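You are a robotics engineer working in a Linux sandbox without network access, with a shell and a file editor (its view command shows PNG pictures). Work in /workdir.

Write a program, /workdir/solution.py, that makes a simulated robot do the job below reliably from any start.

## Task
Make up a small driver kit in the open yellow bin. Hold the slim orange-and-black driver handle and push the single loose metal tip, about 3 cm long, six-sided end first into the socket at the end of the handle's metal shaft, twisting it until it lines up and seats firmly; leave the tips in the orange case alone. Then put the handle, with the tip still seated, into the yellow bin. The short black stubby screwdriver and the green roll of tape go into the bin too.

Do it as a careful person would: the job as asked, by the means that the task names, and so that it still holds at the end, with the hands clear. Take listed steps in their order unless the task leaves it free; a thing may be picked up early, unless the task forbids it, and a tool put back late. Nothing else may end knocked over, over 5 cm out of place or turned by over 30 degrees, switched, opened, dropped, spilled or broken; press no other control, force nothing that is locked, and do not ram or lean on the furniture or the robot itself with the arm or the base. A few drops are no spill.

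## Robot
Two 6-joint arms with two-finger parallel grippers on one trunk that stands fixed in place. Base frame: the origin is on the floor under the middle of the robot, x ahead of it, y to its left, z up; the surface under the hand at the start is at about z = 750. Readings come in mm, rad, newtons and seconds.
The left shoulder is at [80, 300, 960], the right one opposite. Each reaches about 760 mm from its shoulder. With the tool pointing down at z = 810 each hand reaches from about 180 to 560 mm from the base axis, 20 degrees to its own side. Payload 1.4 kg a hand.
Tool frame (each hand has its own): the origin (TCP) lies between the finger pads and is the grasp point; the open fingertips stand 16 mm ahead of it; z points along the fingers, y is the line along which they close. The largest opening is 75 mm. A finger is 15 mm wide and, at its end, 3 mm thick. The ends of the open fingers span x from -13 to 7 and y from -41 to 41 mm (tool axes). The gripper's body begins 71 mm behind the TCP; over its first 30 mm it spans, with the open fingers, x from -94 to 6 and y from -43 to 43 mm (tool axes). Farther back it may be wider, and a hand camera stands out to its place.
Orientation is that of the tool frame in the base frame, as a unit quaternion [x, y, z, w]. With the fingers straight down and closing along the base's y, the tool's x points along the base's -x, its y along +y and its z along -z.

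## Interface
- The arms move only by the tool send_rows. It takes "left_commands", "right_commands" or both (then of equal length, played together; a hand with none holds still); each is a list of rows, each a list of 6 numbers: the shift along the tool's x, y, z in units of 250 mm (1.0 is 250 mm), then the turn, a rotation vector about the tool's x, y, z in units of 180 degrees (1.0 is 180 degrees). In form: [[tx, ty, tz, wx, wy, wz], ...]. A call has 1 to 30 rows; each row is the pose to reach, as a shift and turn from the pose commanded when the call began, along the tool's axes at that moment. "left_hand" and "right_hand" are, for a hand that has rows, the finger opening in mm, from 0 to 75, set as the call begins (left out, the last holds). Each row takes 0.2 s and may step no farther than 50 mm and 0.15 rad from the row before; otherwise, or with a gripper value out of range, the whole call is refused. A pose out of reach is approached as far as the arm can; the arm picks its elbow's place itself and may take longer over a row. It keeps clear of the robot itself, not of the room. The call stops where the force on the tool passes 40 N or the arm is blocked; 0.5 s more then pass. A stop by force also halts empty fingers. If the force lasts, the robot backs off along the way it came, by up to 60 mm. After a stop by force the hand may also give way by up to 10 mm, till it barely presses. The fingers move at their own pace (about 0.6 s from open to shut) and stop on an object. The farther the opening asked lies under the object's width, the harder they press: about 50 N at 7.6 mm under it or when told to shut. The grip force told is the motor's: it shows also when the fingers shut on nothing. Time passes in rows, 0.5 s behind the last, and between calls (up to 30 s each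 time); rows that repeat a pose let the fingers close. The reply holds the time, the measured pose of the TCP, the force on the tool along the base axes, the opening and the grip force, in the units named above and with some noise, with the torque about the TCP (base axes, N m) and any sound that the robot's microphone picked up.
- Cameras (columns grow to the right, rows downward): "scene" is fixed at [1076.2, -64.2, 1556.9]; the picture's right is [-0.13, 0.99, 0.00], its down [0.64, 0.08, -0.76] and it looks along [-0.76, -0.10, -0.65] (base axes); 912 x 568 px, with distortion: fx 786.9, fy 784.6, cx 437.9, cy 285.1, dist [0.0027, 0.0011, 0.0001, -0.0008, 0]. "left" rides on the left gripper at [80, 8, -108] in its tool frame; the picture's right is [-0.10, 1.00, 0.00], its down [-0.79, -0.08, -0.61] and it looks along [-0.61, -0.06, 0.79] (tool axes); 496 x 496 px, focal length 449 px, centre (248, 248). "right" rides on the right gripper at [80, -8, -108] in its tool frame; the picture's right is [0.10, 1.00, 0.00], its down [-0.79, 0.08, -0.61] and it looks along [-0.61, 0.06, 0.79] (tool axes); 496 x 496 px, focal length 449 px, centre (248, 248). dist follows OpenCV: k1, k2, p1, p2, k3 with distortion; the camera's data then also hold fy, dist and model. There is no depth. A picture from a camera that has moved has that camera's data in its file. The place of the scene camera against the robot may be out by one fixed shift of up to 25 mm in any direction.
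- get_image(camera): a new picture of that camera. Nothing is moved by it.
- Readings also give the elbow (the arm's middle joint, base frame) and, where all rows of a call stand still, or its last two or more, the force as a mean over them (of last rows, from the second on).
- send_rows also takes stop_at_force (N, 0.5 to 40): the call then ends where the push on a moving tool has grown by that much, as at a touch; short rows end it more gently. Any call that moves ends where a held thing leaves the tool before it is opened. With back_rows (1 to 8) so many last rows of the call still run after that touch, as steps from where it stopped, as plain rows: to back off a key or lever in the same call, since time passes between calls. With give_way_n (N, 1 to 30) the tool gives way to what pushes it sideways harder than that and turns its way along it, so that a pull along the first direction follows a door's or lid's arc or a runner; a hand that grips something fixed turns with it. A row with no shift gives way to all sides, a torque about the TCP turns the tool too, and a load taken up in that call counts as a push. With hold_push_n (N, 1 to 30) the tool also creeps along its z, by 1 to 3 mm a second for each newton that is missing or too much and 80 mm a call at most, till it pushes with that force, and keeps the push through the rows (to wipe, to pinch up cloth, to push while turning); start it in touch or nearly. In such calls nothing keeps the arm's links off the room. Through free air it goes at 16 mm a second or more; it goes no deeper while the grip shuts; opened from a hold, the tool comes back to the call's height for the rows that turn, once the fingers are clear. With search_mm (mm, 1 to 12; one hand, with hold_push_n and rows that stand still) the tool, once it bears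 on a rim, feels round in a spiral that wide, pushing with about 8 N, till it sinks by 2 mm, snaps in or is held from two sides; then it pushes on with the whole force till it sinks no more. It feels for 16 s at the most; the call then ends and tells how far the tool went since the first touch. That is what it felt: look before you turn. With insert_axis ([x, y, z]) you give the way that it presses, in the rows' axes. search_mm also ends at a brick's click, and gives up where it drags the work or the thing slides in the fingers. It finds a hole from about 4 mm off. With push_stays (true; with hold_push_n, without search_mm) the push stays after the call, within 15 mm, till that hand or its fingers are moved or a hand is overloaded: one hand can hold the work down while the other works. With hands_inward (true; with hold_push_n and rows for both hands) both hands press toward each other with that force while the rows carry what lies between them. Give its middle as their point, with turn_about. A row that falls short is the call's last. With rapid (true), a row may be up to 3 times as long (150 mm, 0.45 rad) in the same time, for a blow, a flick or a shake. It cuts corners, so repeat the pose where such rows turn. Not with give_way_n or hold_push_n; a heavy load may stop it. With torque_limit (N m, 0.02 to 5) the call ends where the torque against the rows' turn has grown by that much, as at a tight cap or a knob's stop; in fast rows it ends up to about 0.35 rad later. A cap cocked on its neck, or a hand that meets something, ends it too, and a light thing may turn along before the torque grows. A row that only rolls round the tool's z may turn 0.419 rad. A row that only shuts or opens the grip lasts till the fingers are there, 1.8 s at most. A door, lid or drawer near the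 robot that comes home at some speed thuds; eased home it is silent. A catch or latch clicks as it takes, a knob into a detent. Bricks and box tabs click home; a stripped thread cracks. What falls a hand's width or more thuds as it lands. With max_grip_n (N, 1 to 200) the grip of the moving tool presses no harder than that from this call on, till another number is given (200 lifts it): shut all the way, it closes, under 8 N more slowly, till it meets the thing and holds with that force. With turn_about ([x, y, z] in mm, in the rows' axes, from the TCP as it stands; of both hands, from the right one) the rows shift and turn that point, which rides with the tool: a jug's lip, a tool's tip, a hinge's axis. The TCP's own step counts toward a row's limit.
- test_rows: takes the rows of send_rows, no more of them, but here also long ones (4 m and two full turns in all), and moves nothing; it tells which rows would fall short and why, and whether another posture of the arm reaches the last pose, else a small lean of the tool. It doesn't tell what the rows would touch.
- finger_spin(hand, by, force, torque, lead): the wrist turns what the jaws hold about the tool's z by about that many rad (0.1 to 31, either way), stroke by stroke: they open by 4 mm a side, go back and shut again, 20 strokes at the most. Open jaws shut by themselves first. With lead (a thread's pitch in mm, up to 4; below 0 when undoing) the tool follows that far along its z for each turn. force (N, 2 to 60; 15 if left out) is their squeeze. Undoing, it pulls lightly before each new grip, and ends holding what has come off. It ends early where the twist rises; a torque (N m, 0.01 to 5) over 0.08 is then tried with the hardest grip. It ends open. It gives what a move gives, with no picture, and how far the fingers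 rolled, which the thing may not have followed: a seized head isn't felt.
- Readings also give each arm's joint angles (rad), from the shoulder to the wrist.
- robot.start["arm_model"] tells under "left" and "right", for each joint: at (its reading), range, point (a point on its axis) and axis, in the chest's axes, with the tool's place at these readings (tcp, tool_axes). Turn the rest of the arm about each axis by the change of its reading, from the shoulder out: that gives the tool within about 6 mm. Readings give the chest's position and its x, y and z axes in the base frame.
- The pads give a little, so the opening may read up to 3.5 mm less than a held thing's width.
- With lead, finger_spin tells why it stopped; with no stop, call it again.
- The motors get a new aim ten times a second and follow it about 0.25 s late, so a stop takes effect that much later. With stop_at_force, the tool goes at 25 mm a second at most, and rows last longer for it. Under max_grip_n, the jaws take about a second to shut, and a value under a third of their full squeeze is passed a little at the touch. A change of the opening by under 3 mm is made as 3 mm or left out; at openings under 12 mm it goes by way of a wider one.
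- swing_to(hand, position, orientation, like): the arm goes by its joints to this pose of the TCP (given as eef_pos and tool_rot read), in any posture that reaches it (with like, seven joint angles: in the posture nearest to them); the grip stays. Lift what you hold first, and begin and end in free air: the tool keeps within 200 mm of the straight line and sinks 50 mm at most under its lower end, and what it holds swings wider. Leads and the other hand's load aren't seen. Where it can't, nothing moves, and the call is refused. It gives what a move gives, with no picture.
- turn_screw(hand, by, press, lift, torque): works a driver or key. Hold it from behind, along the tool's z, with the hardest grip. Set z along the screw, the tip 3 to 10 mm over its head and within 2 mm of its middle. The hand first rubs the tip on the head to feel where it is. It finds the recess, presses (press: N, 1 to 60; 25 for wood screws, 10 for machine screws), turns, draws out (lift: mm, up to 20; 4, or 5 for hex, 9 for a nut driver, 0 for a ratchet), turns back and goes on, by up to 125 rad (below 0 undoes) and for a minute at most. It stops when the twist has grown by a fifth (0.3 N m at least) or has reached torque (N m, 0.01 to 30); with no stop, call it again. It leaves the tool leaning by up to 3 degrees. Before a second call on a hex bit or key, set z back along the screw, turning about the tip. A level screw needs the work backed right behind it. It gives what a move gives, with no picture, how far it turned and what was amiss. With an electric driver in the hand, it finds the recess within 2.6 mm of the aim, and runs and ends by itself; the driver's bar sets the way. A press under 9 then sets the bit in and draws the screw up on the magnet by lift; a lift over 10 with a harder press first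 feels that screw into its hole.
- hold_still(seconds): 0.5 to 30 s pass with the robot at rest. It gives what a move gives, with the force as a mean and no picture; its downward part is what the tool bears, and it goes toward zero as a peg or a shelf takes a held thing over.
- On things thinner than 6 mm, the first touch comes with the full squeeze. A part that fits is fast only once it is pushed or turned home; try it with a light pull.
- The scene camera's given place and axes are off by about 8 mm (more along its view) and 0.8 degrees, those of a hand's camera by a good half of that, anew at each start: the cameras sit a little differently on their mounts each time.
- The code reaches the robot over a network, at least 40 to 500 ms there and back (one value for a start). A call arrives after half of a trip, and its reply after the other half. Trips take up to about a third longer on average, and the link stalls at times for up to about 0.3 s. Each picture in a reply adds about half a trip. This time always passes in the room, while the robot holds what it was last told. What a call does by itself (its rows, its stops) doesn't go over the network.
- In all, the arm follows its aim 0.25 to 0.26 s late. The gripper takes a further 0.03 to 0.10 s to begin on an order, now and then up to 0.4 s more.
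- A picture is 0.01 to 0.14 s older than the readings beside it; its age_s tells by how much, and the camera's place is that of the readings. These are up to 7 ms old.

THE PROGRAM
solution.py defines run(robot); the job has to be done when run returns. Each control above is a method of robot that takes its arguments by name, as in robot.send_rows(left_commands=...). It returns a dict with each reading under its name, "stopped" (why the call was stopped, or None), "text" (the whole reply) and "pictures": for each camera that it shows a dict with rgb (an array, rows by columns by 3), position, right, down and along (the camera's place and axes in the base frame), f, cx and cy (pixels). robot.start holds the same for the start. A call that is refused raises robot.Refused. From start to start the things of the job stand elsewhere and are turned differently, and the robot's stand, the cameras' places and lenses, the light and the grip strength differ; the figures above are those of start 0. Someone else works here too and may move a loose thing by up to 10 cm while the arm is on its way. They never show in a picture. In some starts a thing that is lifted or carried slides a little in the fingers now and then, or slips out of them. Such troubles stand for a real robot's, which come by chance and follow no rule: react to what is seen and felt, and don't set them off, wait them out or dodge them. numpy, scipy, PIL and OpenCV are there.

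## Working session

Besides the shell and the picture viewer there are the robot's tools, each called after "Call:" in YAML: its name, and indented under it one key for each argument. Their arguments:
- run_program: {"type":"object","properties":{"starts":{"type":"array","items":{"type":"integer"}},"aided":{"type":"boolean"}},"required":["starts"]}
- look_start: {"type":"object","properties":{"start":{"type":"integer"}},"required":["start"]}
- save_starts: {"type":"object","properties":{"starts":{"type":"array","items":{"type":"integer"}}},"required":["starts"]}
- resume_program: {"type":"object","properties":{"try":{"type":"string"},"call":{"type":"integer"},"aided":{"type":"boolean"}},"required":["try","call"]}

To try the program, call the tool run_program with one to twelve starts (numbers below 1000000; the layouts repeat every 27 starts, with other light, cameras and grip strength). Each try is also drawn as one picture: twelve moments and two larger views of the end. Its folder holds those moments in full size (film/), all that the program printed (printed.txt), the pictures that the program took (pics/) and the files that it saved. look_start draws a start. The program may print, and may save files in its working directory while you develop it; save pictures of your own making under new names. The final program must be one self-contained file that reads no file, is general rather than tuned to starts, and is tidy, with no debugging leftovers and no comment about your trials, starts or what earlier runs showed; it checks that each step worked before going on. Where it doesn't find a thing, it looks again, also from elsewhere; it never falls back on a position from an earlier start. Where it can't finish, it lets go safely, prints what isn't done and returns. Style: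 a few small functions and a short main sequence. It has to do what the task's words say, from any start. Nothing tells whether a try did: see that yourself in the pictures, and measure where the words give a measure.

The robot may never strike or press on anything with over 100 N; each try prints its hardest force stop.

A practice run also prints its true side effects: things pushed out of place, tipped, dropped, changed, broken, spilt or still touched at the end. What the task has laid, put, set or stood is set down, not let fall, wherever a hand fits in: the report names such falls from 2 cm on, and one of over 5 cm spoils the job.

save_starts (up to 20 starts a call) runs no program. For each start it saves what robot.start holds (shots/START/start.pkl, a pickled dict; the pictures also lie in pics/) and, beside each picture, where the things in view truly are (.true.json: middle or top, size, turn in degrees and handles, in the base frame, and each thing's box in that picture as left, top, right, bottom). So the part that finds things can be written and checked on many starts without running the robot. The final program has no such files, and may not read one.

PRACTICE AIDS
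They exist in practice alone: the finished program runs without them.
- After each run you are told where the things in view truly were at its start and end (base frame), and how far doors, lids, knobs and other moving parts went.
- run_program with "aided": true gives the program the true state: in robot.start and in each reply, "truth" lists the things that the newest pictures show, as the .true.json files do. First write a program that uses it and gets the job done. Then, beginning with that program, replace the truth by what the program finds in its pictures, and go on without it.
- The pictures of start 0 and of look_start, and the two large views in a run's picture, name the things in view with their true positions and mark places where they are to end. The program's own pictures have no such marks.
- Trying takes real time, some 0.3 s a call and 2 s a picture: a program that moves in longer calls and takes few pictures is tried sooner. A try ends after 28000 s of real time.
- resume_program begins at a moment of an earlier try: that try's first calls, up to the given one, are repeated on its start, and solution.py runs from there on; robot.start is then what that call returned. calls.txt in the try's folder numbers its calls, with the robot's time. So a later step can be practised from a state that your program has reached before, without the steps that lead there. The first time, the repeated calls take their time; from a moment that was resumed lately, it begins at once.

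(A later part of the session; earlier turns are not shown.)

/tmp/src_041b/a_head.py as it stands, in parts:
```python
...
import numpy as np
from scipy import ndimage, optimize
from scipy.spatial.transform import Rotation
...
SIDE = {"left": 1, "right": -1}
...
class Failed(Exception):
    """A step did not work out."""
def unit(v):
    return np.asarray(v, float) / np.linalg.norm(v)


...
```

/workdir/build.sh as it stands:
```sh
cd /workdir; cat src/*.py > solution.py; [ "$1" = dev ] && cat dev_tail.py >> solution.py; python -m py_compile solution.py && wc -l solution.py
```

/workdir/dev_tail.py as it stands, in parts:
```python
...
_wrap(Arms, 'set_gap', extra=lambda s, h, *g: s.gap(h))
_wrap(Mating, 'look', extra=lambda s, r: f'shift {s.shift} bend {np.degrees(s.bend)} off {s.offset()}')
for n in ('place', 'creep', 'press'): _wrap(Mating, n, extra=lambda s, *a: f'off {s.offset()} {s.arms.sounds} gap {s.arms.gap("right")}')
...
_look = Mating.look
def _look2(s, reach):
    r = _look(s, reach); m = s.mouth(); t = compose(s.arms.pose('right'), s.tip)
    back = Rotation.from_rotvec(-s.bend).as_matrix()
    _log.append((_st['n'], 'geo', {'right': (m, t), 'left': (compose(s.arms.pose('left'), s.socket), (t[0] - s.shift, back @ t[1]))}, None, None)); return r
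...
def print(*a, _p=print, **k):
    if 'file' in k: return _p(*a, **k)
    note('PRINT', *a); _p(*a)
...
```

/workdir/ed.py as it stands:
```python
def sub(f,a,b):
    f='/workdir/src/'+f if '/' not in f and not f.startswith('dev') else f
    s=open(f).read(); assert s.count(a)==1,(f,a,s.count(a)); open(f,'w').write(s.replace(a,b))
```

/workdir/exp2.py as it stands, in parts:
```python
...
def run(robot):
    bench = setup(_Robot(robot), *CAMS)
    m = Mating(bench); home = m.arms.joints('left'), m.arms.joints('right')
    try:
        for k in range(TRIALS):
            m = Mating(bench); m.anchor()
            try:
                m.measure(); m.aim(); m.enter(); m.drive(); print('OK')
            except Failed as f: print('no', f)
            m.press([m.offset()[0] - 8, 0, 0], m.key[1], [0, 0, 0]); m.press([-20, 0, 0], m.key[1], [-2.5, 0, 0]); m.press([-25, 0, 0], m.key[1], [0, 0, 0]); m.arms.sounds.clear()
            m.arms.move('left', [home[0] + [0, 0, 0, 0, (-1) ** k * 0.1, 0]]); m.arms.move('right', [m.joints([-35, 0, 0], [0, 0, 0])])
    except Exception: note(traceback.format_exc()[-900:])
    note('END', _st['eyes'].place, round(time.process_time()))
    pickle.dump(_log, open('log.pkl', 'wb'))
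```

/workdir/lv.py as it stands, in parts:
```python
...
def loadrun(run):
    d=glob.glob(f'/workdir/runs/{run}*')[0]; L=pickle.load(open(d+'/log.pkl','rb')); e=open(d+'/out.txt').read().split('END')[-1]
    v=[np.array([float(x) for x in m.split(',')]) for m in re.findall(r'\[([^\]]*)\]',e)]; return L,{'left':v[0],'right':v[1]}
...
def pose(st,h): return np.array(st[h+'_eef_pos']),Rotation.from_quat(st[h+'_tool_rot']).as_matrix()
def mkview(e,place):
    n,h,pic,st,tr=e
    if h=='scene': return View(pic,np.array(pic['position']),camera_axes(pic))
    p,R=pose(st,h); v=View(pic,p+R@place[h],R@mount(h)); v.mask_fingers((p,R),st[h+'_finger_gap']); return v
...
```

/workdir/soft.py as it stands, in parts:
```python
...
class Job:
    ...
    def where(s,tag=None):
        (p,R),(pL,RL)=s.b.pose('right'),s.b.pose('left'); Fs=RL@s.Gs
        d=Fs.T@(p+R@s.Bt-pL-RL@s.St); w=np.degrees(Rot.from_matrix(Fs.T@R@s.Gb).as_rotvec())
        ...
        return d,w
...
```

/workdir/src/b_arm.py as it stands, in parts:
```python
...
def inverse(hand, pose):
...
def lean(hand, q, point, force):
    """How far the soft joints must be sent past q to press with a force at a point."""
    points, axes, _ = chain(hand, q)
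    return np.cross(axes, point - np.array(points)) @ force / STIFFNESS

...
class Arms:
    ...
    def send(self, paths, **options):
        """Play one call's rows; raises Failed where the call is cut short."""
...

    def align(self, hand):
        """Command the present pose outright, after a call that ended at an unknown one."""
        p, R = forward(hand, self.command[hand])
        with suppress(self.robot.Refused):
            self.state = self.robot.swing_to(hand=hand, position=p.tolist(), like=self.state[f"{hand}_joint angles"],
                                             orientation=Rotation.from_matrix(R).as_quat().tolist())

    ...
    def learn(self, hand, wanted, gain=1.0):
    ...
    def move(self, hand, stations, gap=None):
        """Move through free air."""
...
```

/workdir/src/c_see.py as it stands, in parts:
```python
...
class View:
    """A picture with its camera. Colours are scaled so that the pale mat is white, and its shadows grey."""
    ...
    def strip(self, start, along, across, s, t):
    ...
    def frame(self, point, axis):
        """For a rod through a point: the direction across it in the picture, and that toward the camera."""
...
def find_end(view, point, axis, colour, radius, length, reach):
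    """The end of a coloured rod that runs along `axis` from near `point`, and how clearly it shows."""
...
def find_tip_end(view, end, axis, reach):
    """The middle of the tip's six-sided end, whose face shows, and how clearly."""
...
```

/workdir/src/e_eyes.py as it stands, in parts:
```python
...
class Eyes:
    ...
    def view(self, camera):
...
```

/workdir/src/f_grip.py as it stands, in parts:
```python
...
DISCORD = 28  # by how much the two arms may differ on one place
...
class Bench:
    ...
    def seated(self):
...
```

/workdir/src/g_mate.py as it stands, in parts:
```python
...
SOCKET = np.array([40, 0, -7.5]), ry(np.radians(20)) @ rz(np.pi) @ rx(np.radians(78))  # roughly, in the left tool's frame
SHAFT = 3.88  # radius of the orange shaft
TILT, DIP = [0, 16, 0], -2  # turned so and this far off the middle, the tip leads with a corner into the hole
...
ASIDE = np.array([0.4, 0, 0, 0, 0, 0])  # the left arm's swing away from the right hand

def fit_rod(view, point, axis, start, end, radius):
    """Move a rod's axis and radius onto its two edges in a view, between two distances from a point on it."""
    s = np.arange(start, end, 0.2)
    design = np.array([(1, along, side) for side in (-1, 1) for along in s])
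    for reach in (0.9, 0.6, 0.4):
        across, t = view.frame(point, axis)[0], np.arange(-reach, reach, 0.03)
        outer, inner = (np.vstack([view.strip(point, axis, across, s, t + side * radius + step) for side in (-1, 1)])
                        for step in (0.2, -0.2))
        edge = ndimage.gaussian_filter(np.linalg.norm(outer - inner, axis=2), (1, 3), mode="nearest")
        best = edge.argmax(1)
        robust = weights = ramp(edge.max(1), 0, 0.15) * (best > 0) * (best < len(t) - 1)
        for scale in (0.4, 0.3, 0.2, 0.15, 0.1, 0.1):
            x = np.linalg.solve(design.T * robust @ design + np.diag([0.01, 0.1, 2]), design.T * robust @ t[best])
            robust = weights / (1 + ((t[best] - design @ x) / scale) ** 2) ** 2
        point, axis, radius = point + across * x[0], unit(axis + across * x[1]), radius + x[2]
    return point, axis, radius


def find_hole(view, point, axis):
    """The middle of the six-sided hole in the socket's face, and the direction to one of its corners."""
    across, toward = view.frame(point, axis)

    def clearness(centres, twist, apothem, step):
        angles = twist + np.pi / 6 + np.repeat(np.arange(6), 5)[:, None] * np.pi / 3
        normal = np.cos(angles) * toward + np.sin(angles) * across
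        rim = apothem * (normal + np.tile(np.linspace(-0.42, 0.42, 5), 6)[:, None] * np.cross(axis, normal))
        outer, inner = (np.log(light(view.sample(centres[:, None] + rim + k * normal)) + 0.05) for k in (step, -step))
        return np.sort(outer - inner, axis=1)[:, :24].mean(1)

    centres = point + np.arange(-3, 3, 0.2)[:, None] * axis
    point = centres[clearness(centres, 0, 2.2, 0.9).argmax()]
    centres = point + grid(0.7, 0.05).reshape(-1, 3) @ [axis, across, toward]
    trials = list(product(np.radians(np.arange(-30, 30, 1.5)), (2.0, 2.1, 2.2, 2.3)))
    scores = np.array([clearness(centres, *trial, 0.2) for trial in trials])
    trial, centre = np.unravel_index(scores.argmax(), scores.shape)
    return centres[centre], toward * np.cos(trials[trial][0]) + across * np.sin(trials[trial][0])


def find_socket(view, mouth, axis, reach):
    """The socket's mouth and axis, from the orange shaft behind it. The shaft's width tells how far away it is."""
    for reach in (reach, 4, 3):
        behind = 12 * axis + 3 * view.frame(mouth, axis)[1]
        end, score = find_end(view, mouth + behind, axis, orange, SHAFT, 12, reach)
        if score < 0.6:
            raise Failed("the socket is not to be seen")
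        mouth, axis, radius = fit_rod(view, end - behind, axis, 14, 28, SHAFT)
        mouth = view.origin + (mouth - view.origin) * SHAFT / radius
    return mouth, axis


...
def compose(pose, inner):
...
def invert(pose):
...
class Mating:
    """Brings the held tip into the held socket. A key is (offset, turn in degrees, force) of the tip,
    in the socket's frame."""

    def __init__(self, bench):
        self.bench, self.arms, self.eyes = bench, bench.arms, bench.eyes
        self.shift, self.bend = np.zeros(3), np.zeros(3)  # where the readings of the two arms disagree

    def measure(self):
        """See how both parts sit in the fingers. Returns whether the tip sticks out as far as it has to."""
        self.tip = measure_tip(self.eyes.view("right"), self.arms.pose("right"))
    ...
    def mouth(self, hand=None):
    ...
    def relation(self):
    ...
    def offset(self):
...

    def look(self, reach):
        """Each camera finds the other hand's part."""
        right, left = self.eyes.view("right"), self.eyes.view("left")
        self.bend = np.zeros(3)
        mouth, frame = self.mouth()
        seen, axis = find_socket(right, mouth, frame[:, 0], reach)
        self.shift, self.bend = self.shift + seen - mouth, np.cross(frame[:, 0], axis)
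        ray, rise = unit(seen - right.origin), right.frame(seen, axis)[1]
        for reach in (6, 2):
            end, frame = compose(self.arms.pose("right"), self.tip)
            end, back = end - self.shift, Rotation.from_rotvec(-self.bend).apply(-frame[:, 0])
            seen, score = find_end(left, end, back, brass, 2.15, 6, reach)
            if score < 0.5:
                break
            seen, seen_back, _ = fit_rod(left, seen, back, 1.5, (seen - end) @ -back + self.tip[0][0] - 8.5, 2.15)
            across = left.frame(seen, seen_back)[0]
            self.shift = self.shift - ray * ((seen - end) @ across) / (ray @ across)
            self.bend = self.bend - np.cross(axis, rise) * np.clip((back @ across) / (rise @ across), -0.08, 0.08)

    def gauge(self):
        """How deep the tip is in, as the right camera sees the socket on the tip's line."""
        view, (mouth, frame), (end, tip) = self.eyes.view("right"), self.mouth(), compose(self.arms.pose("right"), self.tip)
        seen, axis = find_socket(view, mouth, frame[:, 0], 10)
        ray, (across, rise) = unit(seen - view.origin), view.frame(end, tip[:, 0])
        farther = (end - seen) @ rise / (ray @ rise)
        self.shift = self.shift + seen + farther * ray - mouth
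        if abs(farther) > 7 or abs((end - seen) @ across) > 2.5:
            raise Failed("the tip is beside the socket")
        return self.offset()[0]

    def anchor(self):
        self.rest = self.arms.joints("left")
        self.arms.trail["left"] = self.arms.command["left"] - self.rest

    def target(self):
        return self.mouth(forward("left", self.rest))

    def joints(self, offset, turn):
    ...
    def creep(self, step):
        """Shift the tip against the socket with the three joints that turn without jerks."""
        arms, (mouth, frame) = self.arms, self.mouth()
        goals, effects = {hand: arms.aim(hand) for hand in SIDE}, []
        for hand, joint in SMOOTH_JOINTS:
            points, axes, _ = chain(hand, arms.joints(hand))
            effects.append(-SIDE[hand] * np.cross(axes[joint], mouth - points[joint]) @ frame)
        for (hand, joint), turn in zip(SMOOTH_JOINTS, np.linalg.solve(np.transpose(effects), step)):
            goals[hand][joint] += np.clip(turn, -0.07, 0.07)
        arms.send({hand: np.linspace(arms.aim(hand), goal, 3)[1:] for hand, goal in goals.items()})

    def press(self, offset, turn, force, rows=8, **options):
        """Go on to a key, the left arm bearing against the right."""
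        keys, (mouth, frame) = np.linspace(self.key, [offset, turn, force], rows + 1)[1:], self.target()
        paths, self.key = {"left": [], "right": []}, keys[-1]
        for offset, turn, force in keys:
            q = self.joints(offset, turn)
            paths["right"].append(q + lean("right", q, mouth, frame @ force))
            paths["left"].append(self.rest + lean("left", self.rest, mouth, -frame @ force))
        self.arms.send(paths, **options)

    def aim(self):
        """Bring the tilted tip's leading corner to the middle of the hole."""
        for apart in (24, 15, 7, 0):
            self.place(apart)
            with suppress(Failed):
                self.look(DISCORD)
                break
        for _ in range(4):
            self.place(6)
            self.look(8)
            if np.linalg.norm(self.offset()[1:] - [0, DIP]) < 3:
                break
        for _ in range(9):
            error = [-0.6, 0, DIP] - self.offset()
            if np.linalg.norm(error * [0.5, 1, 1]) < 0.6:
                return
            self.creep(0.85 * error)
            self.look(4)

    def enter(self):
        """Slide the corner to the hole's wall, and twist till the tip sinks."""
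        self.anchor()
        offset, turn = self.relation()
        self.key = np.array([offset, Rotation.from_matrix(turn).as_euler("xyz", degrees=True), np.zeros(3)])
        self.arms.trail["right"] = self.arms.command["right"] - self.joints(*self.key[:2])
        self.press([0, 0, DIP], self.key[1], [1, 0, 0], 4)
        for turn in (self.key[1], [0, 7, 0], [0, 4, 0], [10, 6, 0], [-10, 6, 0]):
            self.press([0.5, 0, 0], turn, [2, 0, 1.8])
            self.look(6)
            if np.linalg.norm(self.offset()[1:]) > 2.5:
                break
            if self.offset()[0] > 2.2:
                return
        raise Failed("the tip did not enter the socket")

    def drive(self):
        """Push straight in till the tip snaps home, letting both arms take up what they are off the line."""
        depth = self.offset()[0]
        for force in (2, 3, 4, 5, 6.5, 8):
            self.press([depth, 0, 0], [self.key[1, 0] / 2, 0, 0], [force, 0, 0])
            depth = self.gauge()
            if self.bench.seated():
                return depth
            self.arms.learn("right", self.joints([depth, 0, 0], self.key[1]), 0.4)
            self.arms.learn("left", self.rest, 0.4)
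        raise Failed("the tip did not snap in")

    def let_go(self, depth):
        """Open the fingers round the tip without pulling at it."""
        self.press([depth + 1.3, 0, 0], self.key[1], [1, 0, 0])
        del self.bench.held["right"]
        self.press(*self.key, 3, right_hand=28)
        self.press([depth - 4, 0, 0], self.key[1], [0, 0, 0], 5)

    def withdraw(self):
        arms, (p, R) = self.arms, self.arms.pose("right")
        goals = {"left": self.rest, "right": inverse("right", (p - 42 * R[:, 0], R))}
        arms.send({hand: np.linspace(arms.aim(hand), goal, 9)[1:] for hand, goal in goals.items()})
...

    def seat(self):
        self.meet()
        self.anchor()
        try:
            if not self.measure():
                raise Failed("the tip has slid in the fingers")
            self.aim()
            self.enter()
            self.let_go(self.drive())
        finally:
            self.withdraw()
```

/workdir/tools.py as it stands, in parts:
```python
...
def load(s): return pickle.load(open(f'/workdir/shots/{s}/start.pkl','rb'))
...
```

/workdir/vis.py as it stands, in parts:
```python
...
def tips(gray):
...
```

View /tmp/a.png

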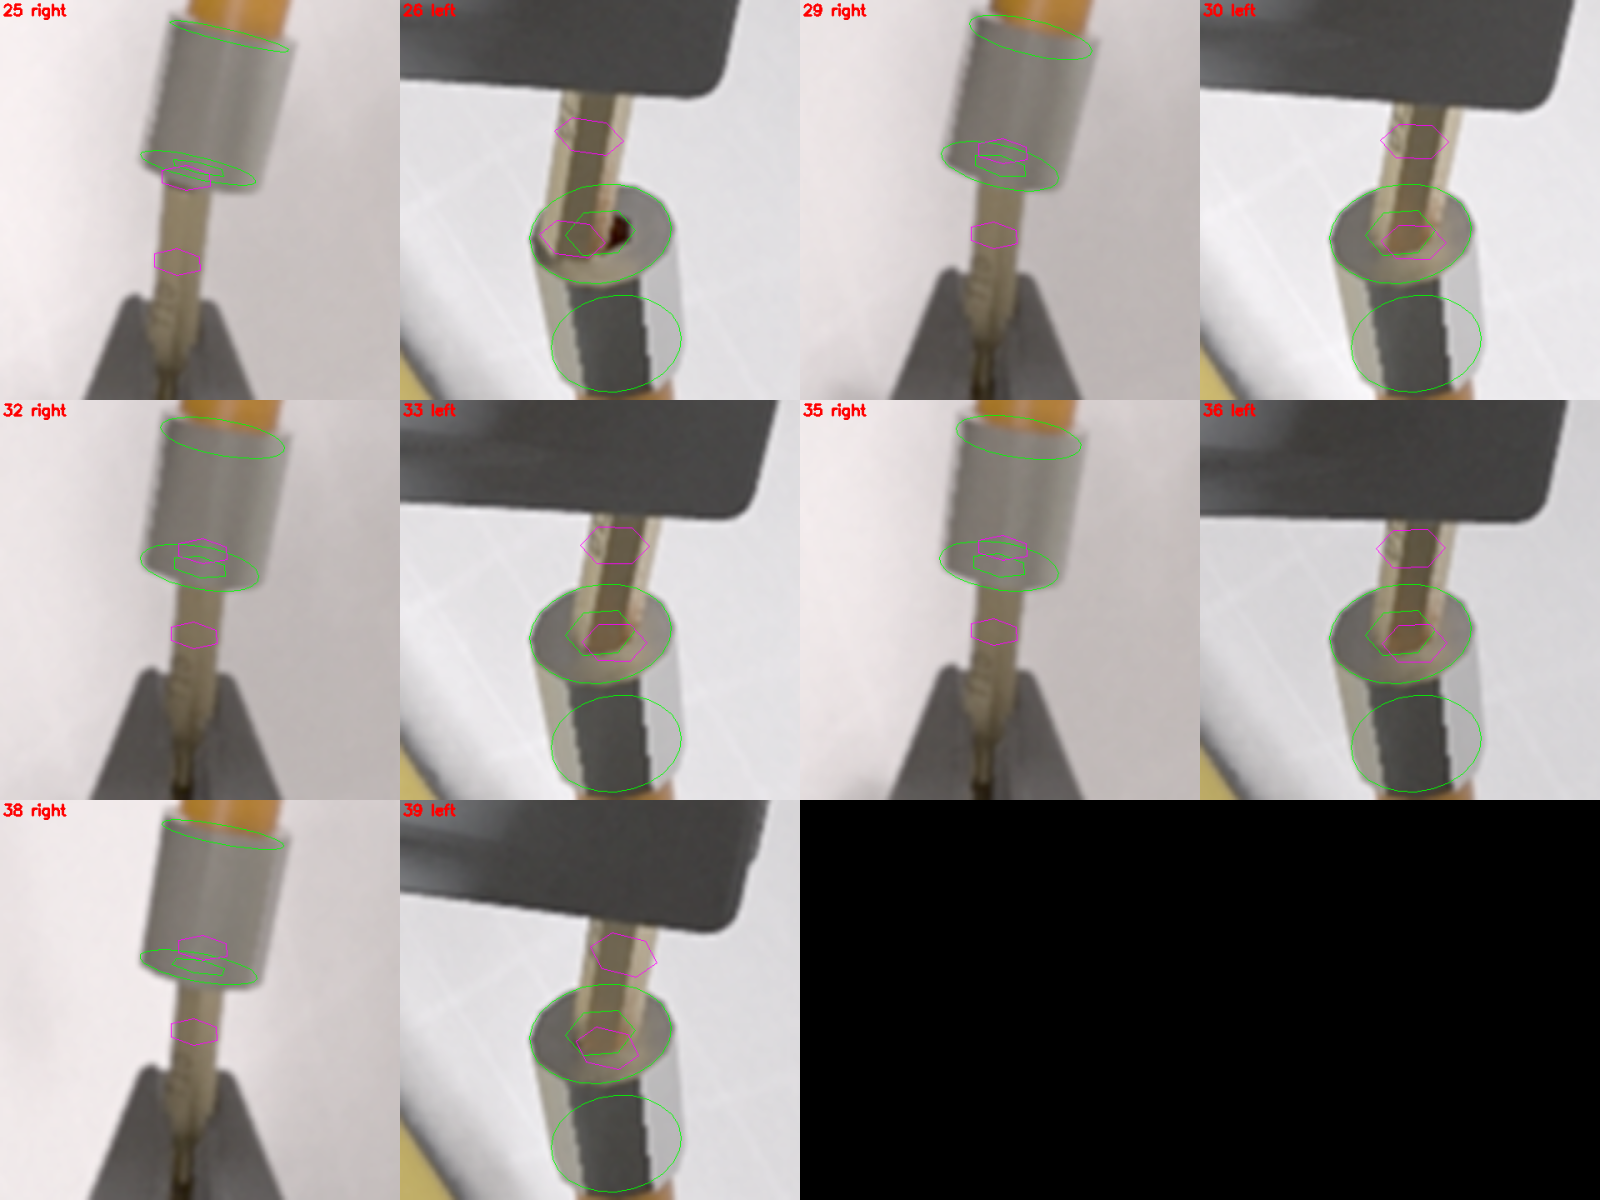

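```bash
cd /workdir; cat > /tmp/fr.py <<'E'
from lv import *
old=fit_rod
def new(view, point, axis, start, end, radius):
    across, half = view.frame(point, axis)[0], (end - start) / 2
    middle = point + axis * (start + half)
    s, t = np.arange(-half, half, 0.2), np.arange(-radius - 1.2, radius + 1.2, 0.03)
    slopes = np.arange(-0.18, 0.18, 0.004)
    profiles = np.array([view.strip(middle, axis + slope * across, across, s, t).mean(0) for slope in slopes])
    edges = ndimage.gaussian_filter1d(profiles, 4, axis=1, order=1)
    best = ndimage.gaussian_filter1d(np.square(edges).sum((1, 2)), 2).argmax()
    warmer = edges[best] @ [1, 0, -1]
    low, high = t[np.where(t < 0.8 - radius, warmer, 0).argmax()], t[np.where(t > radius - 0.8, warmer, 0).argmin()]
    axis = unit(axis + slopes[best] * across)
    return middle + across * (low + high) / 2 - axis * (start + half), axis, (high - low) / 2
np.set_printoptions(precision=2,suppress=True,linewidth=220)
for d in sorted(glob.glob('runs/05[0125]*')):
    run=d[5:]; L,place=loadrun(run); out=[]
    for i,e in enumerate(L):
        if e[1]!='geo': continue
        v=mkview(L[i-1],place); st=L[i-1][3]; tipf=compose(invert(pose(st,'right')),e[2]['right'][1])
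        end=e[2]['left'][1][0]; back=-e[2]['right'][1][1][:,0]
        seen,sc=find_end(v,end,back,brass,2.15,6,3)
        if sc<0.5: continue
        r=[]
        for f in (old,new):
            p,a,rad=f(v,seen,back,1.5,(end-seen)@back+tipf[0][0]-8.5,2.15); ac=v.frame(seen,back)[0]; r+=[np.degrees(a@ac),(p-seen)@ac,rad]
        v=mkview(L[i-2],place); m=e[2]['right'][0]; ax=e[2]['left'][0][1][:,0]; ac=v.frame(m[0],ax)[0]
        b=12*m[1][:,0]+3*v.frame(m[0],ax)[1]; en,sc=find_end(v,m[0]+b,m[1][:,0],orange,3.88,12,3)
        for f in (old,new):
            p,a,rad=f(v,en-b,m[1][:,0],14,28,3.88); r+=[np.degrees((a-ax)@ac),(p-m[0])@ac,rad]
        out.append([e[0]]+r)
    A=np.array(out); A=A[A[:,0]<A[0,0]+45]; print(run[2:],len(A),'tipang',A[:,1].round(1),A[:,4].round(1),'| mean',A[:,[2,5,3,6]].mean(0),'shaft sd',A[:,[7,10]].std(0),'lat',A[:,[8,11]].mean(0),'r',A[:,[9,12]].mean(0),A[:,[9,12]].std(0))
E
PYTHONPATH=$PYTHONPATH:. python /tmp/fr.py
```

```text
0_start60 3 tipang [-7.  -7.2 -6.5] [-6.8 -9.1 -9.3] | mean [0.31 0.44 2.06 2.01] shaft sd [0.21 0.21] lat [0.47 0.47] r [3.9  3.75] [0.02 0.02]
0_start64 3 tipang [-3.8 -4.3 -3.8] [-3.9 -4.3 -4.3] | mean [0.42 0.11 1.86 2.19] shaft sd [0.06 0.14] lat [-0.1  -0.12] r [3.91 3.85] [0.   0.01]
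0_start73 3 tipang [-7.7 -8.1 -7.9] [-7.7 -8.2 -9.3] | mean [0.49 0.53 2.12 2.13] shaft sd [0.11 0.13] lat [-0.12 -0.11] r [3.92 3.86] [0.01 0.01]
0_start89 3 tipang [3.  2.7 3.2] [2.7 0.9 1.1] | mean [-0.25 -0.11  2.2   2.2 ] shaft sd [0.04 0.05] lat [-0.1  -0.09] r [3.79 3.65] [0.   0.01]
0_start92 3 tipang [1.6 2.  1.5] [1.4 1.4 1.1] | mean [ 0.23 -0.16  1.84  2.24] shaft sd [0.04 0.06] lat [-0.1  -0.15] r [3.95 3.92] [0.01 0.01]
0_start93 6 tipang [-1.5 -8.1  5.7  1.1 -0.8  4.6] [ 9.9  1.8 -9.1 -6.8  7.7  9.9] | mean [ 0.11 -0.05  2.29  2.46] shaft sd [0.75 0.87] lat [0.06 0.14] r [3.6  3.41] [0.16 0.06]
1_start89 3 tipang [2.9 3.4 4.5] [ 2.3  2.1 -1.1] | mean [-0.32 -0.07  2.05  1.99] shaft sd [0.08 0.1 ] lat [-0.19 -0.14] r [3.81 3.69] [0.02 0.02]
1_start93 3 tipang [-10.  -10.4 -10. ] [-10.2 -10.2 -10.2] | mean [0.51 0.56 1.97 2.05] shaft sd [0.35 0.3 ] lat [0.2  0.18] r [3.95 3.87] [0.01 0.  ]
1_start94 5 tipang [-5.  -4.9 -4.9 -4.9 -3.9] [ -5.   -4.8  -5.   -5.  -10.2] | mean [0.18 0.33 2.   1.96] shaft sd [2.73 1.82] lat [-0.19 -0.37] r [4.03 3.99] [0.09 0.02]
1_start95 3 tipang [-0.4  0.2  0.5] [-0.2  0.2 -1.1] | mean [-0.05  0.    2.01  1.98] shaft sd [0.09 0.16] lat [0.14 0.09] r [3.82 3.75] [0.02 0.01]
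1_start96 4 tipang [-4.9 -4.8 -5.1 -4.8] [-4.8 -5.  -5.2 -5.2] | mean [0.59 0.27 1.89 2.17] shaft sd [0.1 0.1] lat [0.1  0.04] r [4.03 3.88] [0.03 0.03]
1_start98 3 tipang [14.8 13.9 14.5] [9.9 9.9 9.9] | mean [-0.95 -0.53  1.96  1.94] shaft sd [0.18 0.15] lat [0.32 0.32] r [3.96 3.79] [0.01 0.01]
2_start95 5 tipang [-0.6  0.1 -0.2  0.6  0.7] [-0.2  0.   2.7 -3.4  4.6] | mean [ 0.01 -0.05  2.03  2.02] shaft sd [0.06 0.07] lat [-0.21 -0.26] r [3.82 3.75] [0.01 0.01]
5_start96 7 tipang [-5.4 -5.4 -5.3  3.1  3.2  3.1 -4.6] [-5.7 -5.7 -8.2 -5.2 -5.  -4.8 -5. ] | mean [0.21 0.78 2.07 2.27] shaft sd [0.14 0.12] lat [-0.18 -0.2 ] r [3.98 3.83] [0.07 0.06]
```

```bash
cd /workdir; cat > /tmp/fv.py <<'E'
from lv import *
S=[]
for d in sorted(glob.glob('runs/05[0125]*')):
    run=d[5:]; L,place=loadrun(run); out=[]
    for i,e in enumerate(L):
        if e[1]!='geo': continue
        v=mkview(L[i-1],place); st=L[i-1][3]; tipf=compose(invert(pose(st,'right')),e[2]['right'][1])
        end=e[2]['left'][1][0]; back=-e[2]['right'][1][1][:,0]
        seen,sc=find_end(v,end,back,brass,2.15,6,3)
        if sc<0.5: continue
        out.append((run[2]+run[-2:],e[0],v,seen,back,(end-seen)@back+tipf[0][0]))
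    S.append([o for o in out if o[1]<out[0][1]+45])
pickle.dump([[(o[0],o[1],o[2].__dict__,*o[3:]) for o in s] for s in S],open('/tmp/tips.pkl','wb'))
ims=[]
for s in S:
  for n,k,v,seen,back,pr in (s[0],s[-1]):
    im=v.strip(seen,back,v.frame(seen,back)[0],np.arange(-4,18,.07),np.arange(-5.5,5.5,.07)); im=(np.clip(im/1.2,0,1)**.7*255).astype(np.uint8)[...,::-1].copy()
    for q in (1.5,pr-8.5): cv2.line(im,(0,int((q+4)/.07)),(12,int((q+4)/.07)),(0,255,0),2)
    cv2.putText(im,f'{n} {k}',(2,14),0,.45,(0,0,255),1); ims.append(im)
ims+= [ims[0]*0]*(30-len(ims))
cv2.imwrite('/tmp/a.png',np.vstack([np.hstack(ims[i:i+10]) for i in (0,10,20)]))
E
PYTHONPATH=$PYTHONPATH:. python /tmp/fv.py
```

```text
(no output)
```

View /tmp/a.png

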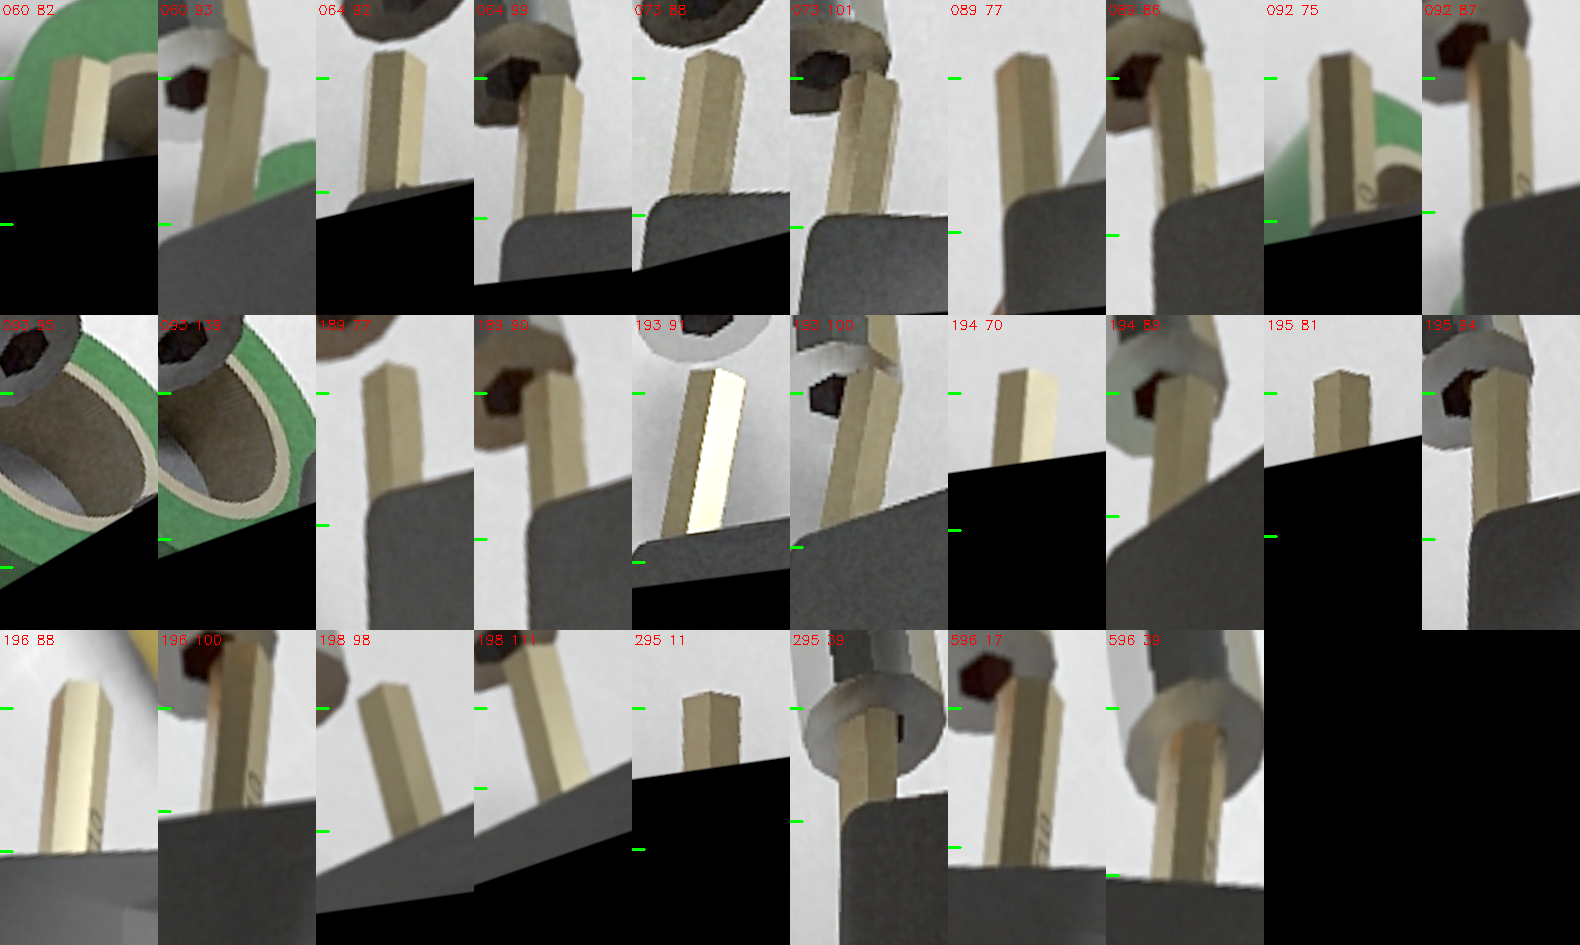

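```bash
cd /workdir; cat > /tmp/fr2.py <<'E'
from lv import *
import time
def new(view, point, axis, start, end, radius):
    across, half = view.frame(point, axis)[0], (end - start) / 2
    middle = point + axis * (start + half)
    s, t = np.arange(-half, half, 0.3), np.arange(-radius - 1.2, radius + 1.2, 0.04)
    slopes = np.arange(-0.33, 0.33, 0.005)
    strips = np.array([view.strip(middle, axis + slope * across, across, s, t) for slope in slopes])
    edges = ndimage.gaussian_filter1d(strips, 4, axis=2, order=1, mode="nearest")
    edges = np.sort(edges, axis=1)[:, len(s) // 5:-len(s) // 5].mean(1)
    best = ndimage.gaussian_filter1d(np.square(edges).sum((1, 2)), 3).argmax()
    warmer = edges[best] @ [1, 0, -1]
    low, high = t[np.where(t < 0.9 - radius, warmer, 0).argmax()], t[np.where(t > radius - 0.9, warmer, 0).argmin()]
    axis = unit(axis + slopes[best] * across)
    return middle + across * (low + high) / 2 - axis * (start + half), axis, (high - low) / 2
S=pickle.load(open('/tmp/tips.pkl','rb')); ims=[]; t0=time.time()
for s in S:
    A=[]
    for j,(n,k,vd,seen,back,pr) in enumerate(s):
        v=View.__new__(View); v.__dict__=vd
        p,a,r=new(v,seen,back,1.5,pr-10.5,2.15); ac=v.frame(seen,back)[0]; A.append((np.degrees(np.arcsin(a@ac)),r))
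        if j in (0,len(s)-1):
            im=v.strip(p,a,v.frame(p,a)[0],np.arange(-4,18,.07),np.arange(-5.5,5.5,.07)); im=(np.clip(im/1.2,0,1)**.7*255).astype(np.uint8)[...,::-1].copy()
            for q in (0,1.5,pr-10.5):
                for sg in (-1,1): cv2.circle(im,(int((5.5+sg*r)/.07),int((q+4)/.07)),2,(255,0,0),-1)
            cv2.putText(im,f'{n} {k}',(2,14),0,.45,(0,0,255),1); ims.append(im)
    A=np.array(A); print(n,A[:,0].round(1),A[:,1].round(2).tolist())
print(time.time()-t0)
ims+= [ims[0]*0]*(30-len(ims))
cv2.imwrite('/tmp/a.png',np.vstack([np.hstack(ims[i:i+10]) for i in (0,10,20)]))
E
PYTHONPATH=$PYTHONPATH:. python /tmp/fr2.py
```

```text
060 [-6.8 -7.4 -8.3] [2.04, 2.06, 1.98]
064 [-4.  -4.3 -4.3] [2.14, 2.2, 2.2]
073 [-7.7 -8.  -8.3] [2.18, 2.12, 2.12]
089 [2.9 2.9 2.9] [2.14, 2.24, 2.22]
092 [2.  1.7 1.4] [2.36, 2.24, 2.2]
093 [ 18.  -18.3  -7.1  12.4  11.6  18. ] [2.34, 2.36, 3.14, 2.06, 2.02, 2.16]
189 [2.9 3.7 3.4] [2.0, 2.02, 2.02]
193 [ -9.9 -10.2 -10.2] [2.08, 2.0, 2.02]
194 [ -4.9  -4.6  -5.1  -4.9 -13.2] [2.12, 1.98, 1.9, 1.92, 1.92]
195 [-0.3  0.3  0.3] [1.94, 2.0, 2.0]
196 [-4.9 -5.1 -5.1 -5.1] [2.18, 2.18, 2.18, 2.18]
198 [15.1 14.6 13.2] [1.98, 1.94, 1.94]
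295 [-0.3  0.   2.  -4.   2.6] [2.0, 1.98, 2.02, 2.0, 2.04]
596 [-5.7 -5.7 -8.3 -5.1 -4.9 -5.1 -5.1] [2.26, 2.26, 2.4, 2.26, 2.18, 2.24, 2.22]
13.934087991714478
```

View /tmp/a.png

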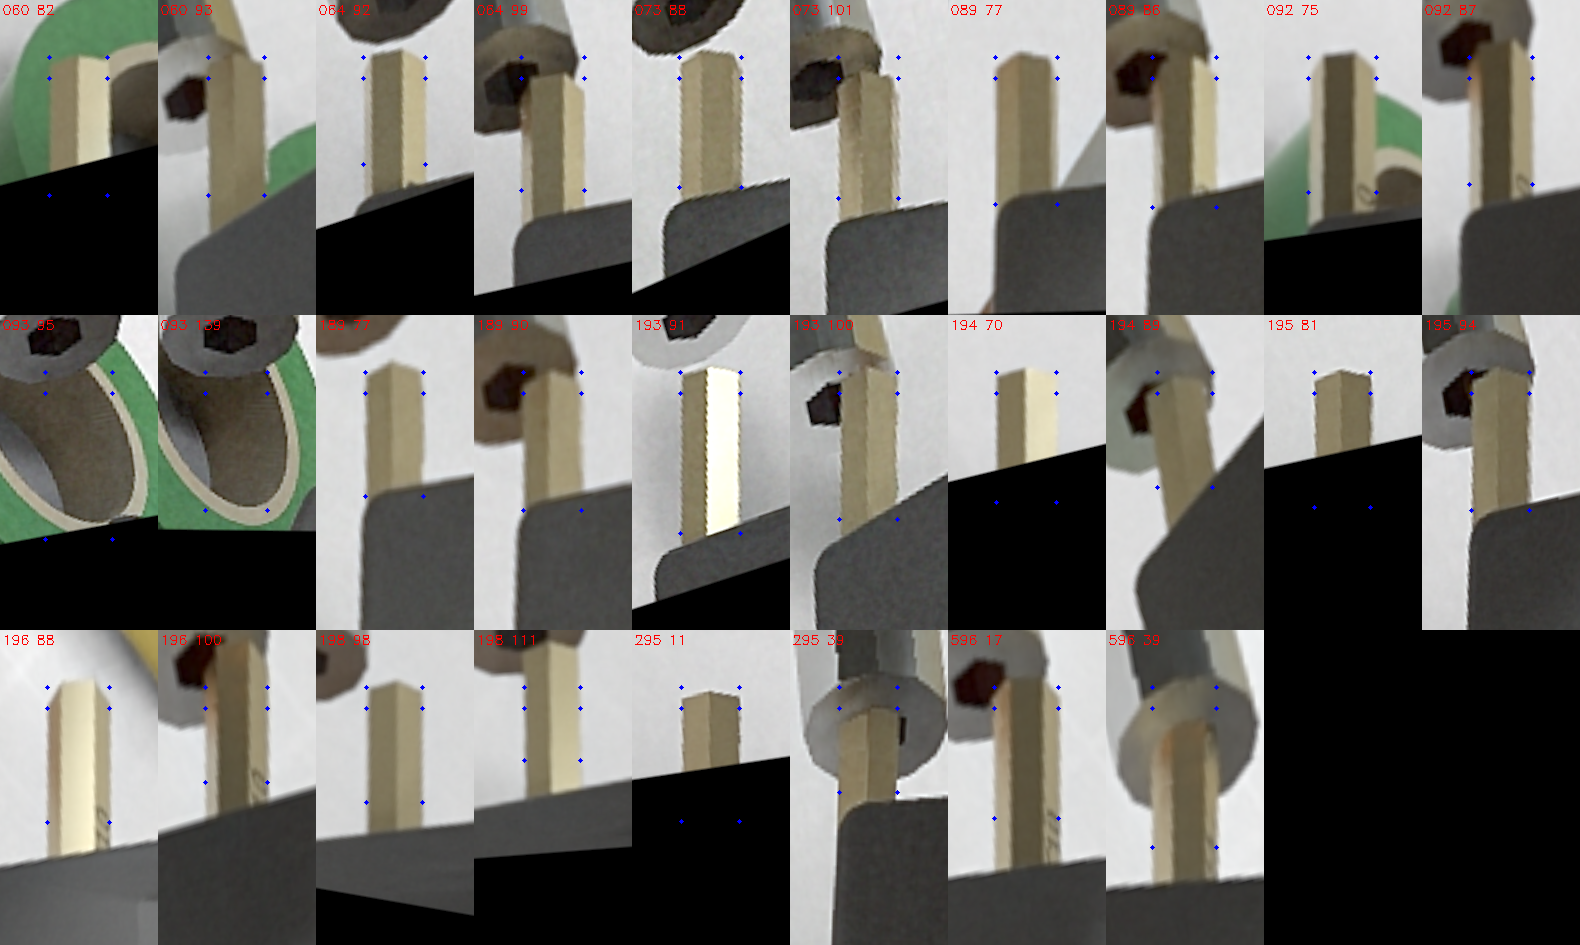

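```bash
cd /workdir; cat > /tmp/e.py <<'E'
s=open('src/g_mate.py').read()
a=s.index('def fit_rod'); b=s.index('def find_hole')
s=s[:a]+'''def fit_rod(view, point, axis, start, end, radius, leeway=0.2):
    """Fit a warm-coloured rod's axis and radius to its edges, between two distances from a point on it."""
    across, half = view.frame(point, axis)[0], (end - start) / 2
    middle = point + axis * (start + half)
    s, t = np.arange(-half, half, 0.3), np.arange(-radius - 1.2, radius + 1.2, 0.04)
    slopes = np.arange(-leeway, leeway + 0.001, 0.005)
    strips = np.array([view.strip(middle, axis + slope * across, across, s, t) for slope in slopes])
    edges = stats.trim_mean(ndimage.gaussian_filter1d(strips, 4, axis=2, order=1, mode="nearest"), 0.2, axis=1)
    best = ndimage.gaussian_filter1d(np.square(edges).sum((1, 2)), 3).argmax()
    warmer = edges[best] @ [1, 0, -1]
    low, high = t[np.where(t < 0.9 - radius, warmer, 0).argmax()], t[np.where(t > radius - 0.9, warmer, 0).argmin()]
    axis = unit(axis + slopes[best] * across)
    return middle + across * (low + high) / 2 - axis * (start + half), axis, (high - low) / 2


'''+s[b:]
s=s.replace("fit_rod(view, end - behind, axis, 14, 28, SHAFT)","fit_rod(view, end - behind, axis, 14, 28, SHAFT, 0.1)").replace("SHAFT = 3.88","SHAFT = 3.82")
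a=s.index('    def look(self'); b=s.index('    def gauge(self')
s=s[:a]+'''    def look(self, reach, leeway=0):
        """Each camera finds the other hand's part. The tip's slope is fitted only with some leeway."""
        right, left, (mouth, frame) = self.eyes.view("right"), self.eyes.view("left"), self.mouth()
        seen, axis = find_socket(right, mouth, frame[:, 0], reach)
        self.shift, self.bend = self.shift + seen - mouth, self.bend + np.cross(frame[:, 0], axis)
        ray, rise = unit(seen - right.origin), right.frame(seen, axis)[1]
        for reach in (7, 2):
            end, frame = compose(self.arms.pose("right"), self.tip)
            end, back = end - self.shift, Rotation.from_rotvec(-self.bend).apply(-frame[:, 0])
            seen, score = find_end(left, end, back, brass, 2.15, 6, reach)
            if score < 0.45:
                break
            seen = seen + back * ((end - seen) @ back) * (leeway == 0)
            seen, seen_back, _ = fit_rod(left, seen, back, 1.5, self.tip[0][0] - 10.5, 2.15, leeway)
            across = left.frame(seen, seen_back)[0]
            self.shift = self.shift - ray * ((seen - end) @ across) / (ray @ across)
            self.bend = self.bend - np.cross(axis, rise) * (back @ across) / (rise @ across)

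'''+s[b:]
a=s.index('    def anchor(self'); b=s.index('    def target(self')
s=s[:a]+'''    def anchor(self):
        """Reckon further moves from where the arms stand now."""
        self.rest = self.arms.joints("left")
        for hand in SIDE:
            self.arms.trail[hand] = self.arms.command[hand] - self.arms.joints(hand)

'''+s[b:]
a=s.index('    def press(self'); b=s.index('    def aim(self')
s=s[:a]+'''    def press(self, offset, turn, force, rows=8, **options):
        """Move the tip to an offset and turn against the socket, the two arms bearing on each other with a force."""
        q, (mouth, frame) = self.joints(offset, turn), self.target()
        self.arms.together({"right": q + lean("right", q, mouth, frame @ force),
                            "left": self.rest + lean("left", self.rest, mouth, -frame @ force)}, rows, **options)

'''+s[b:]
s=s.replace('''        arms.send({hand: np.linspace(arms.aim(hand), goal, 3)[1:] for hand, goal in goals.items()})''','''        arms.together(goals, 2)''')
s=s.replace("self.look(DISCORD)","self.look(DISCORD, 0.3)").replace("self.look(8)","self.look(8, 0.2)")
a=s.index('    def enter(self'); b=s.index('    def seat(self')
s=s[:a]+'''    def enter(self):
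        """Slide the corner to the hole's wall, and twist till the tip sinks. Returns that twist."""
        self.anchor()
        tilted = Rotation.from_matrix(self.relation()[1]).as_euler("xyz", degrees=True)
        self.press([0, 0, DIP], tilted, [1, 0, 0], 4)
        for turn in (tilted, (0, 7, 0), (0, 3, 0), (10, 6, 0), (-10, 6, 0), (20, 6, 0), (-20, 6, 0)):
            self.press([0.5, 0, 0], turn, [2, 0, 1.8])
            self.look(6)
            if np.linalg.norm(self.offset()[1:]) > 2.5:
                break
            if self.offset()[0] > 2.2:
                return turn[0]
        raise Failed("the tip did not enter the socket")

    def drive(self, turn):
        """Push straight in till the tip snaps home, letting both arms take up what they are off the line."""
        depth = self.offset()[0]
        for force in (2, 3, 4, 5, 6.5, 8):
            self.press([depth, 0, 0], turn, [force, 0, 0])
            depth = self.gauge()
            if self.bench.seated():
                return depth
            self.arms.learn("right", self.joints([depth, 0, 0], turn), 0.4)
            self.arms.learn("left", self.rest, 0.4)
        raise Failed("the tip did not snap in")

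    def let_go(self, depth, turn):
        """Open the fingers round the tip without pulling at it."""
        self.press([depth + 1.3, 0, 0], turn, [1, 0, 0])
        del self.bench.held["right"]
        self.press([depth + 1.3, 0, 0], turn, [1, 0, 0], 3, right_hand=28)

    def withdraw(self):
        p, R = self.arms.pose("right")
        self.arms.together({"left": self.rest, "right": inverse("right", (p - 42 * R[:, 0], R))}, 8)
        self.arms.move("left", [self.rest + ASIDE])

'''+s[b:]
s=s.replace('''            self.enter()
            self.let_go(self.drive())
''','''            turn = self.enter(), 0, 0
            self.let_go(self.drive(turn), turn)
''').replace('''    """Brings the held tip into the held socket. A key is (offset, turn in degrees, force) of the tip,
    in the socket's frame."""''','''    """Brings the held tip into the held socket. Offsets, turns (degrees) and forces are in the socket's frame."""''')
open('src/g_mate.py','w').write(s)
from ed import sub
sub('a_head.py','from scipy import ndimage, optimize','from scipy import ndimage, optimize, stats')
sub('b_arm.py','''    def align(self, hand):''','''    def together(self, goals, rows, **options):
        self.send({hand: np.linspace(self.aim(hand), goal, rows + 1)[1:] for hand, goal in goals.items()}, **options)

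    def align(self, hand):''')
d=open('dev_tail.py').read()
d=d.replace("extra=lambda s, r: f'shift","extra=lambda s, *r: f'shift").replace("def _look2(s, reach):\n    r = _look(s, reach)","def _look2(s, *reach):\n    r = _look(s, *reach)")
open('dev_tail.py','w').write(d)
d=open('exp2.py').read()
d=d.replace("m.enter(); m.drive()","m.drive((m.enter(), 0, 0))").replace("m.key[1]","[0, 0, 0]")
open('exp2.py','w').write(d)
E
PYTHONPATH=$PYTHONPATH:. python /tmp/e.py
cat > /tmp/ms3.py <<'E'
from lv import *
for d in sorted(glob.glob('runs/05[0125]*')):
    run=d[5:]; L,place=loadrun(run); out=[]
    for i,e in enumerate(L[:-2]):
        if e[1]=='right' and L[i+1][1]=='left' and L[i+2][1]!='geo' and 2<e[3]['right_finger_gap']<3.6 and e[3]['left_finger_gap']<25:
            v=mkview(e,place); p,R=pose(e[3],'right')
            end, score = find_tip_end(v, p + R @ [19.5, 0, 14], -R[:, 0], 7); ahead=(end-p)@R[:,0]
            end2, axis, radius = fit_rod(v, end, -R[:, 0], 1.5, ahead - 9, 2.15)
            out.append(f"{e[0]}: s{score:.2f} a{ahead:.1f} r{radius:.2f} g{e[3]['right_finger_gap']} F{e[3]['right_finger_force']:.0f} y{np.degrees(axis@R[:,1]):.1f}")
    print(run[2:],*out[:3],sep=' | ')
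E
PYTHONPATH=$PYTHONPATH:. python /tmp/ms3.py
```

```text
0_start60 | 63: s0.92 a18.9 r1.94 g2.6 F56 y0.9
0_start64 | 72: s0.93 a16.5 r2.28 g3.1 F51 y-0.3
0_start73 | 68: s0.91 a17.1 r2.30 g2.9 F59 y-0.3
0_start89 | 57: s0.93 a17.7 r2.24 g3.0 F55 y0.3
0_start92 | 56: s0.92 a18.5 r2.28 g3.0 F60 y-0.9
0_start93 | 72: s0.93 a19.5 r2.12 g2.7 F56 y2.0 | 109: s0.94 a19.5 r2.08 g2.7 F56 y0.9 | 248: s0.93 a21.3 r2.26 g3.1 F56 y0.3
1_start89 | 57: s0.93 a16.9 r2.26 g3.0 F55 y0.3
1_start93 | 72: s0.95 a18.7 r2.04 g2.7 F56 y1.1
1_start94 | 54: s0.95 a16.9 r2.04 g2.8 F53 y-1.1
1_start95 | 61: s0.93 a17.5 r2.20 g3.0 F52 y-0.3 | 112: s0.93 a17.7 r2.26 g3.0 F52 y0.0 | 250: s0.93 a17.9 r1.94 g2.9 F52 y0.0
1_start96 | 64: s0.92 a18.1 r2.26 g3.0 F50 y2.0 | 122: s0.93 a19.7 r2.16 g3.0 F50 y2.6 | 268: s0.92 a16.9 r1.94 g2.9 F50 y0.0
1_start98 | 80: s0.92 a16.5 r2.06 g2.9 F54 y1.1
2_start95 | 3: s0.93 a17.7 r2.20 g3.0 F52 y-0.3 | 7: s0.93 a17.7 r2.24 g3.0 F52 y-0.3 | 50: s0.93 a17.7 r2.24 g3.0 F52 y0.0
5_start96 | 3: s0.79 a18.7 r2.36 g2.9 F50 y0.0 | 7: s0.92 a18.5 r1.96 g2.9 F50 y0.9 | 10: s0.91 a18.5 r1.98 g2.9 F50 y0.6
```

```bash
cd /workdir; cat > /tmp/ms3.py <<'E'
from lv import *
ims=[]
for d in sorted(glob.glob('runs/05[0125]*')):
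    run=d[5:]; L,place=loadrun(run); out=[]
    for i,e in enumerate(L[:-2]):
        if e[1]=='right' and L[i+1][1]=='left' and L[i+2][1]!='geo' and 2<e[3]['right_finger_gap']<3.6 and e[3]['left_finger_gap']<25:
            v=mkview(e,place); p,R=pose(e[3],'right')
            end, score = find_tip_end(v, p + R @ [19.5, 0, 14], -R[:, 0], 7); ahead=(end-p)@R[:,0]
            p, a, r = fit_rod(v, end, -R[:, 0], 1.5, ahead - 9, 2.15)
            im=v.strip(p,a,v.frame(p,a)[0],np.arange(-3,12,.05),np.arange(-4,4,.05)); im=(np.clip(im/1.2,0,1)**.7*255).astype(np.uint8)[...,::-1].copy()
            for q in (0,1.5,ahead-9):
                for sg in (-1,1): cv2.circle(im,(int((4+sg*r)/.05),int((q+3)/.05)),2,(255,0,0),-1)
            cv2.putText(im,f'{run[2]+run[-2:]} {e[0]} {r:.2f}',(2,14),0,.45,(0,0,255),1); out.append(im)
    ims+=out[:3]
ims+= [ims[0]*0]*(30-len(ims))
cv2.imwrite('/tmp/a.png',np.vstack([np.hstack(ims[i:i+10]) for i in (0,10,20)]))
E
PYTHONPATH=$PYTHONPATH:. python /tmp/ms3.py
```

```text
(no output)
```

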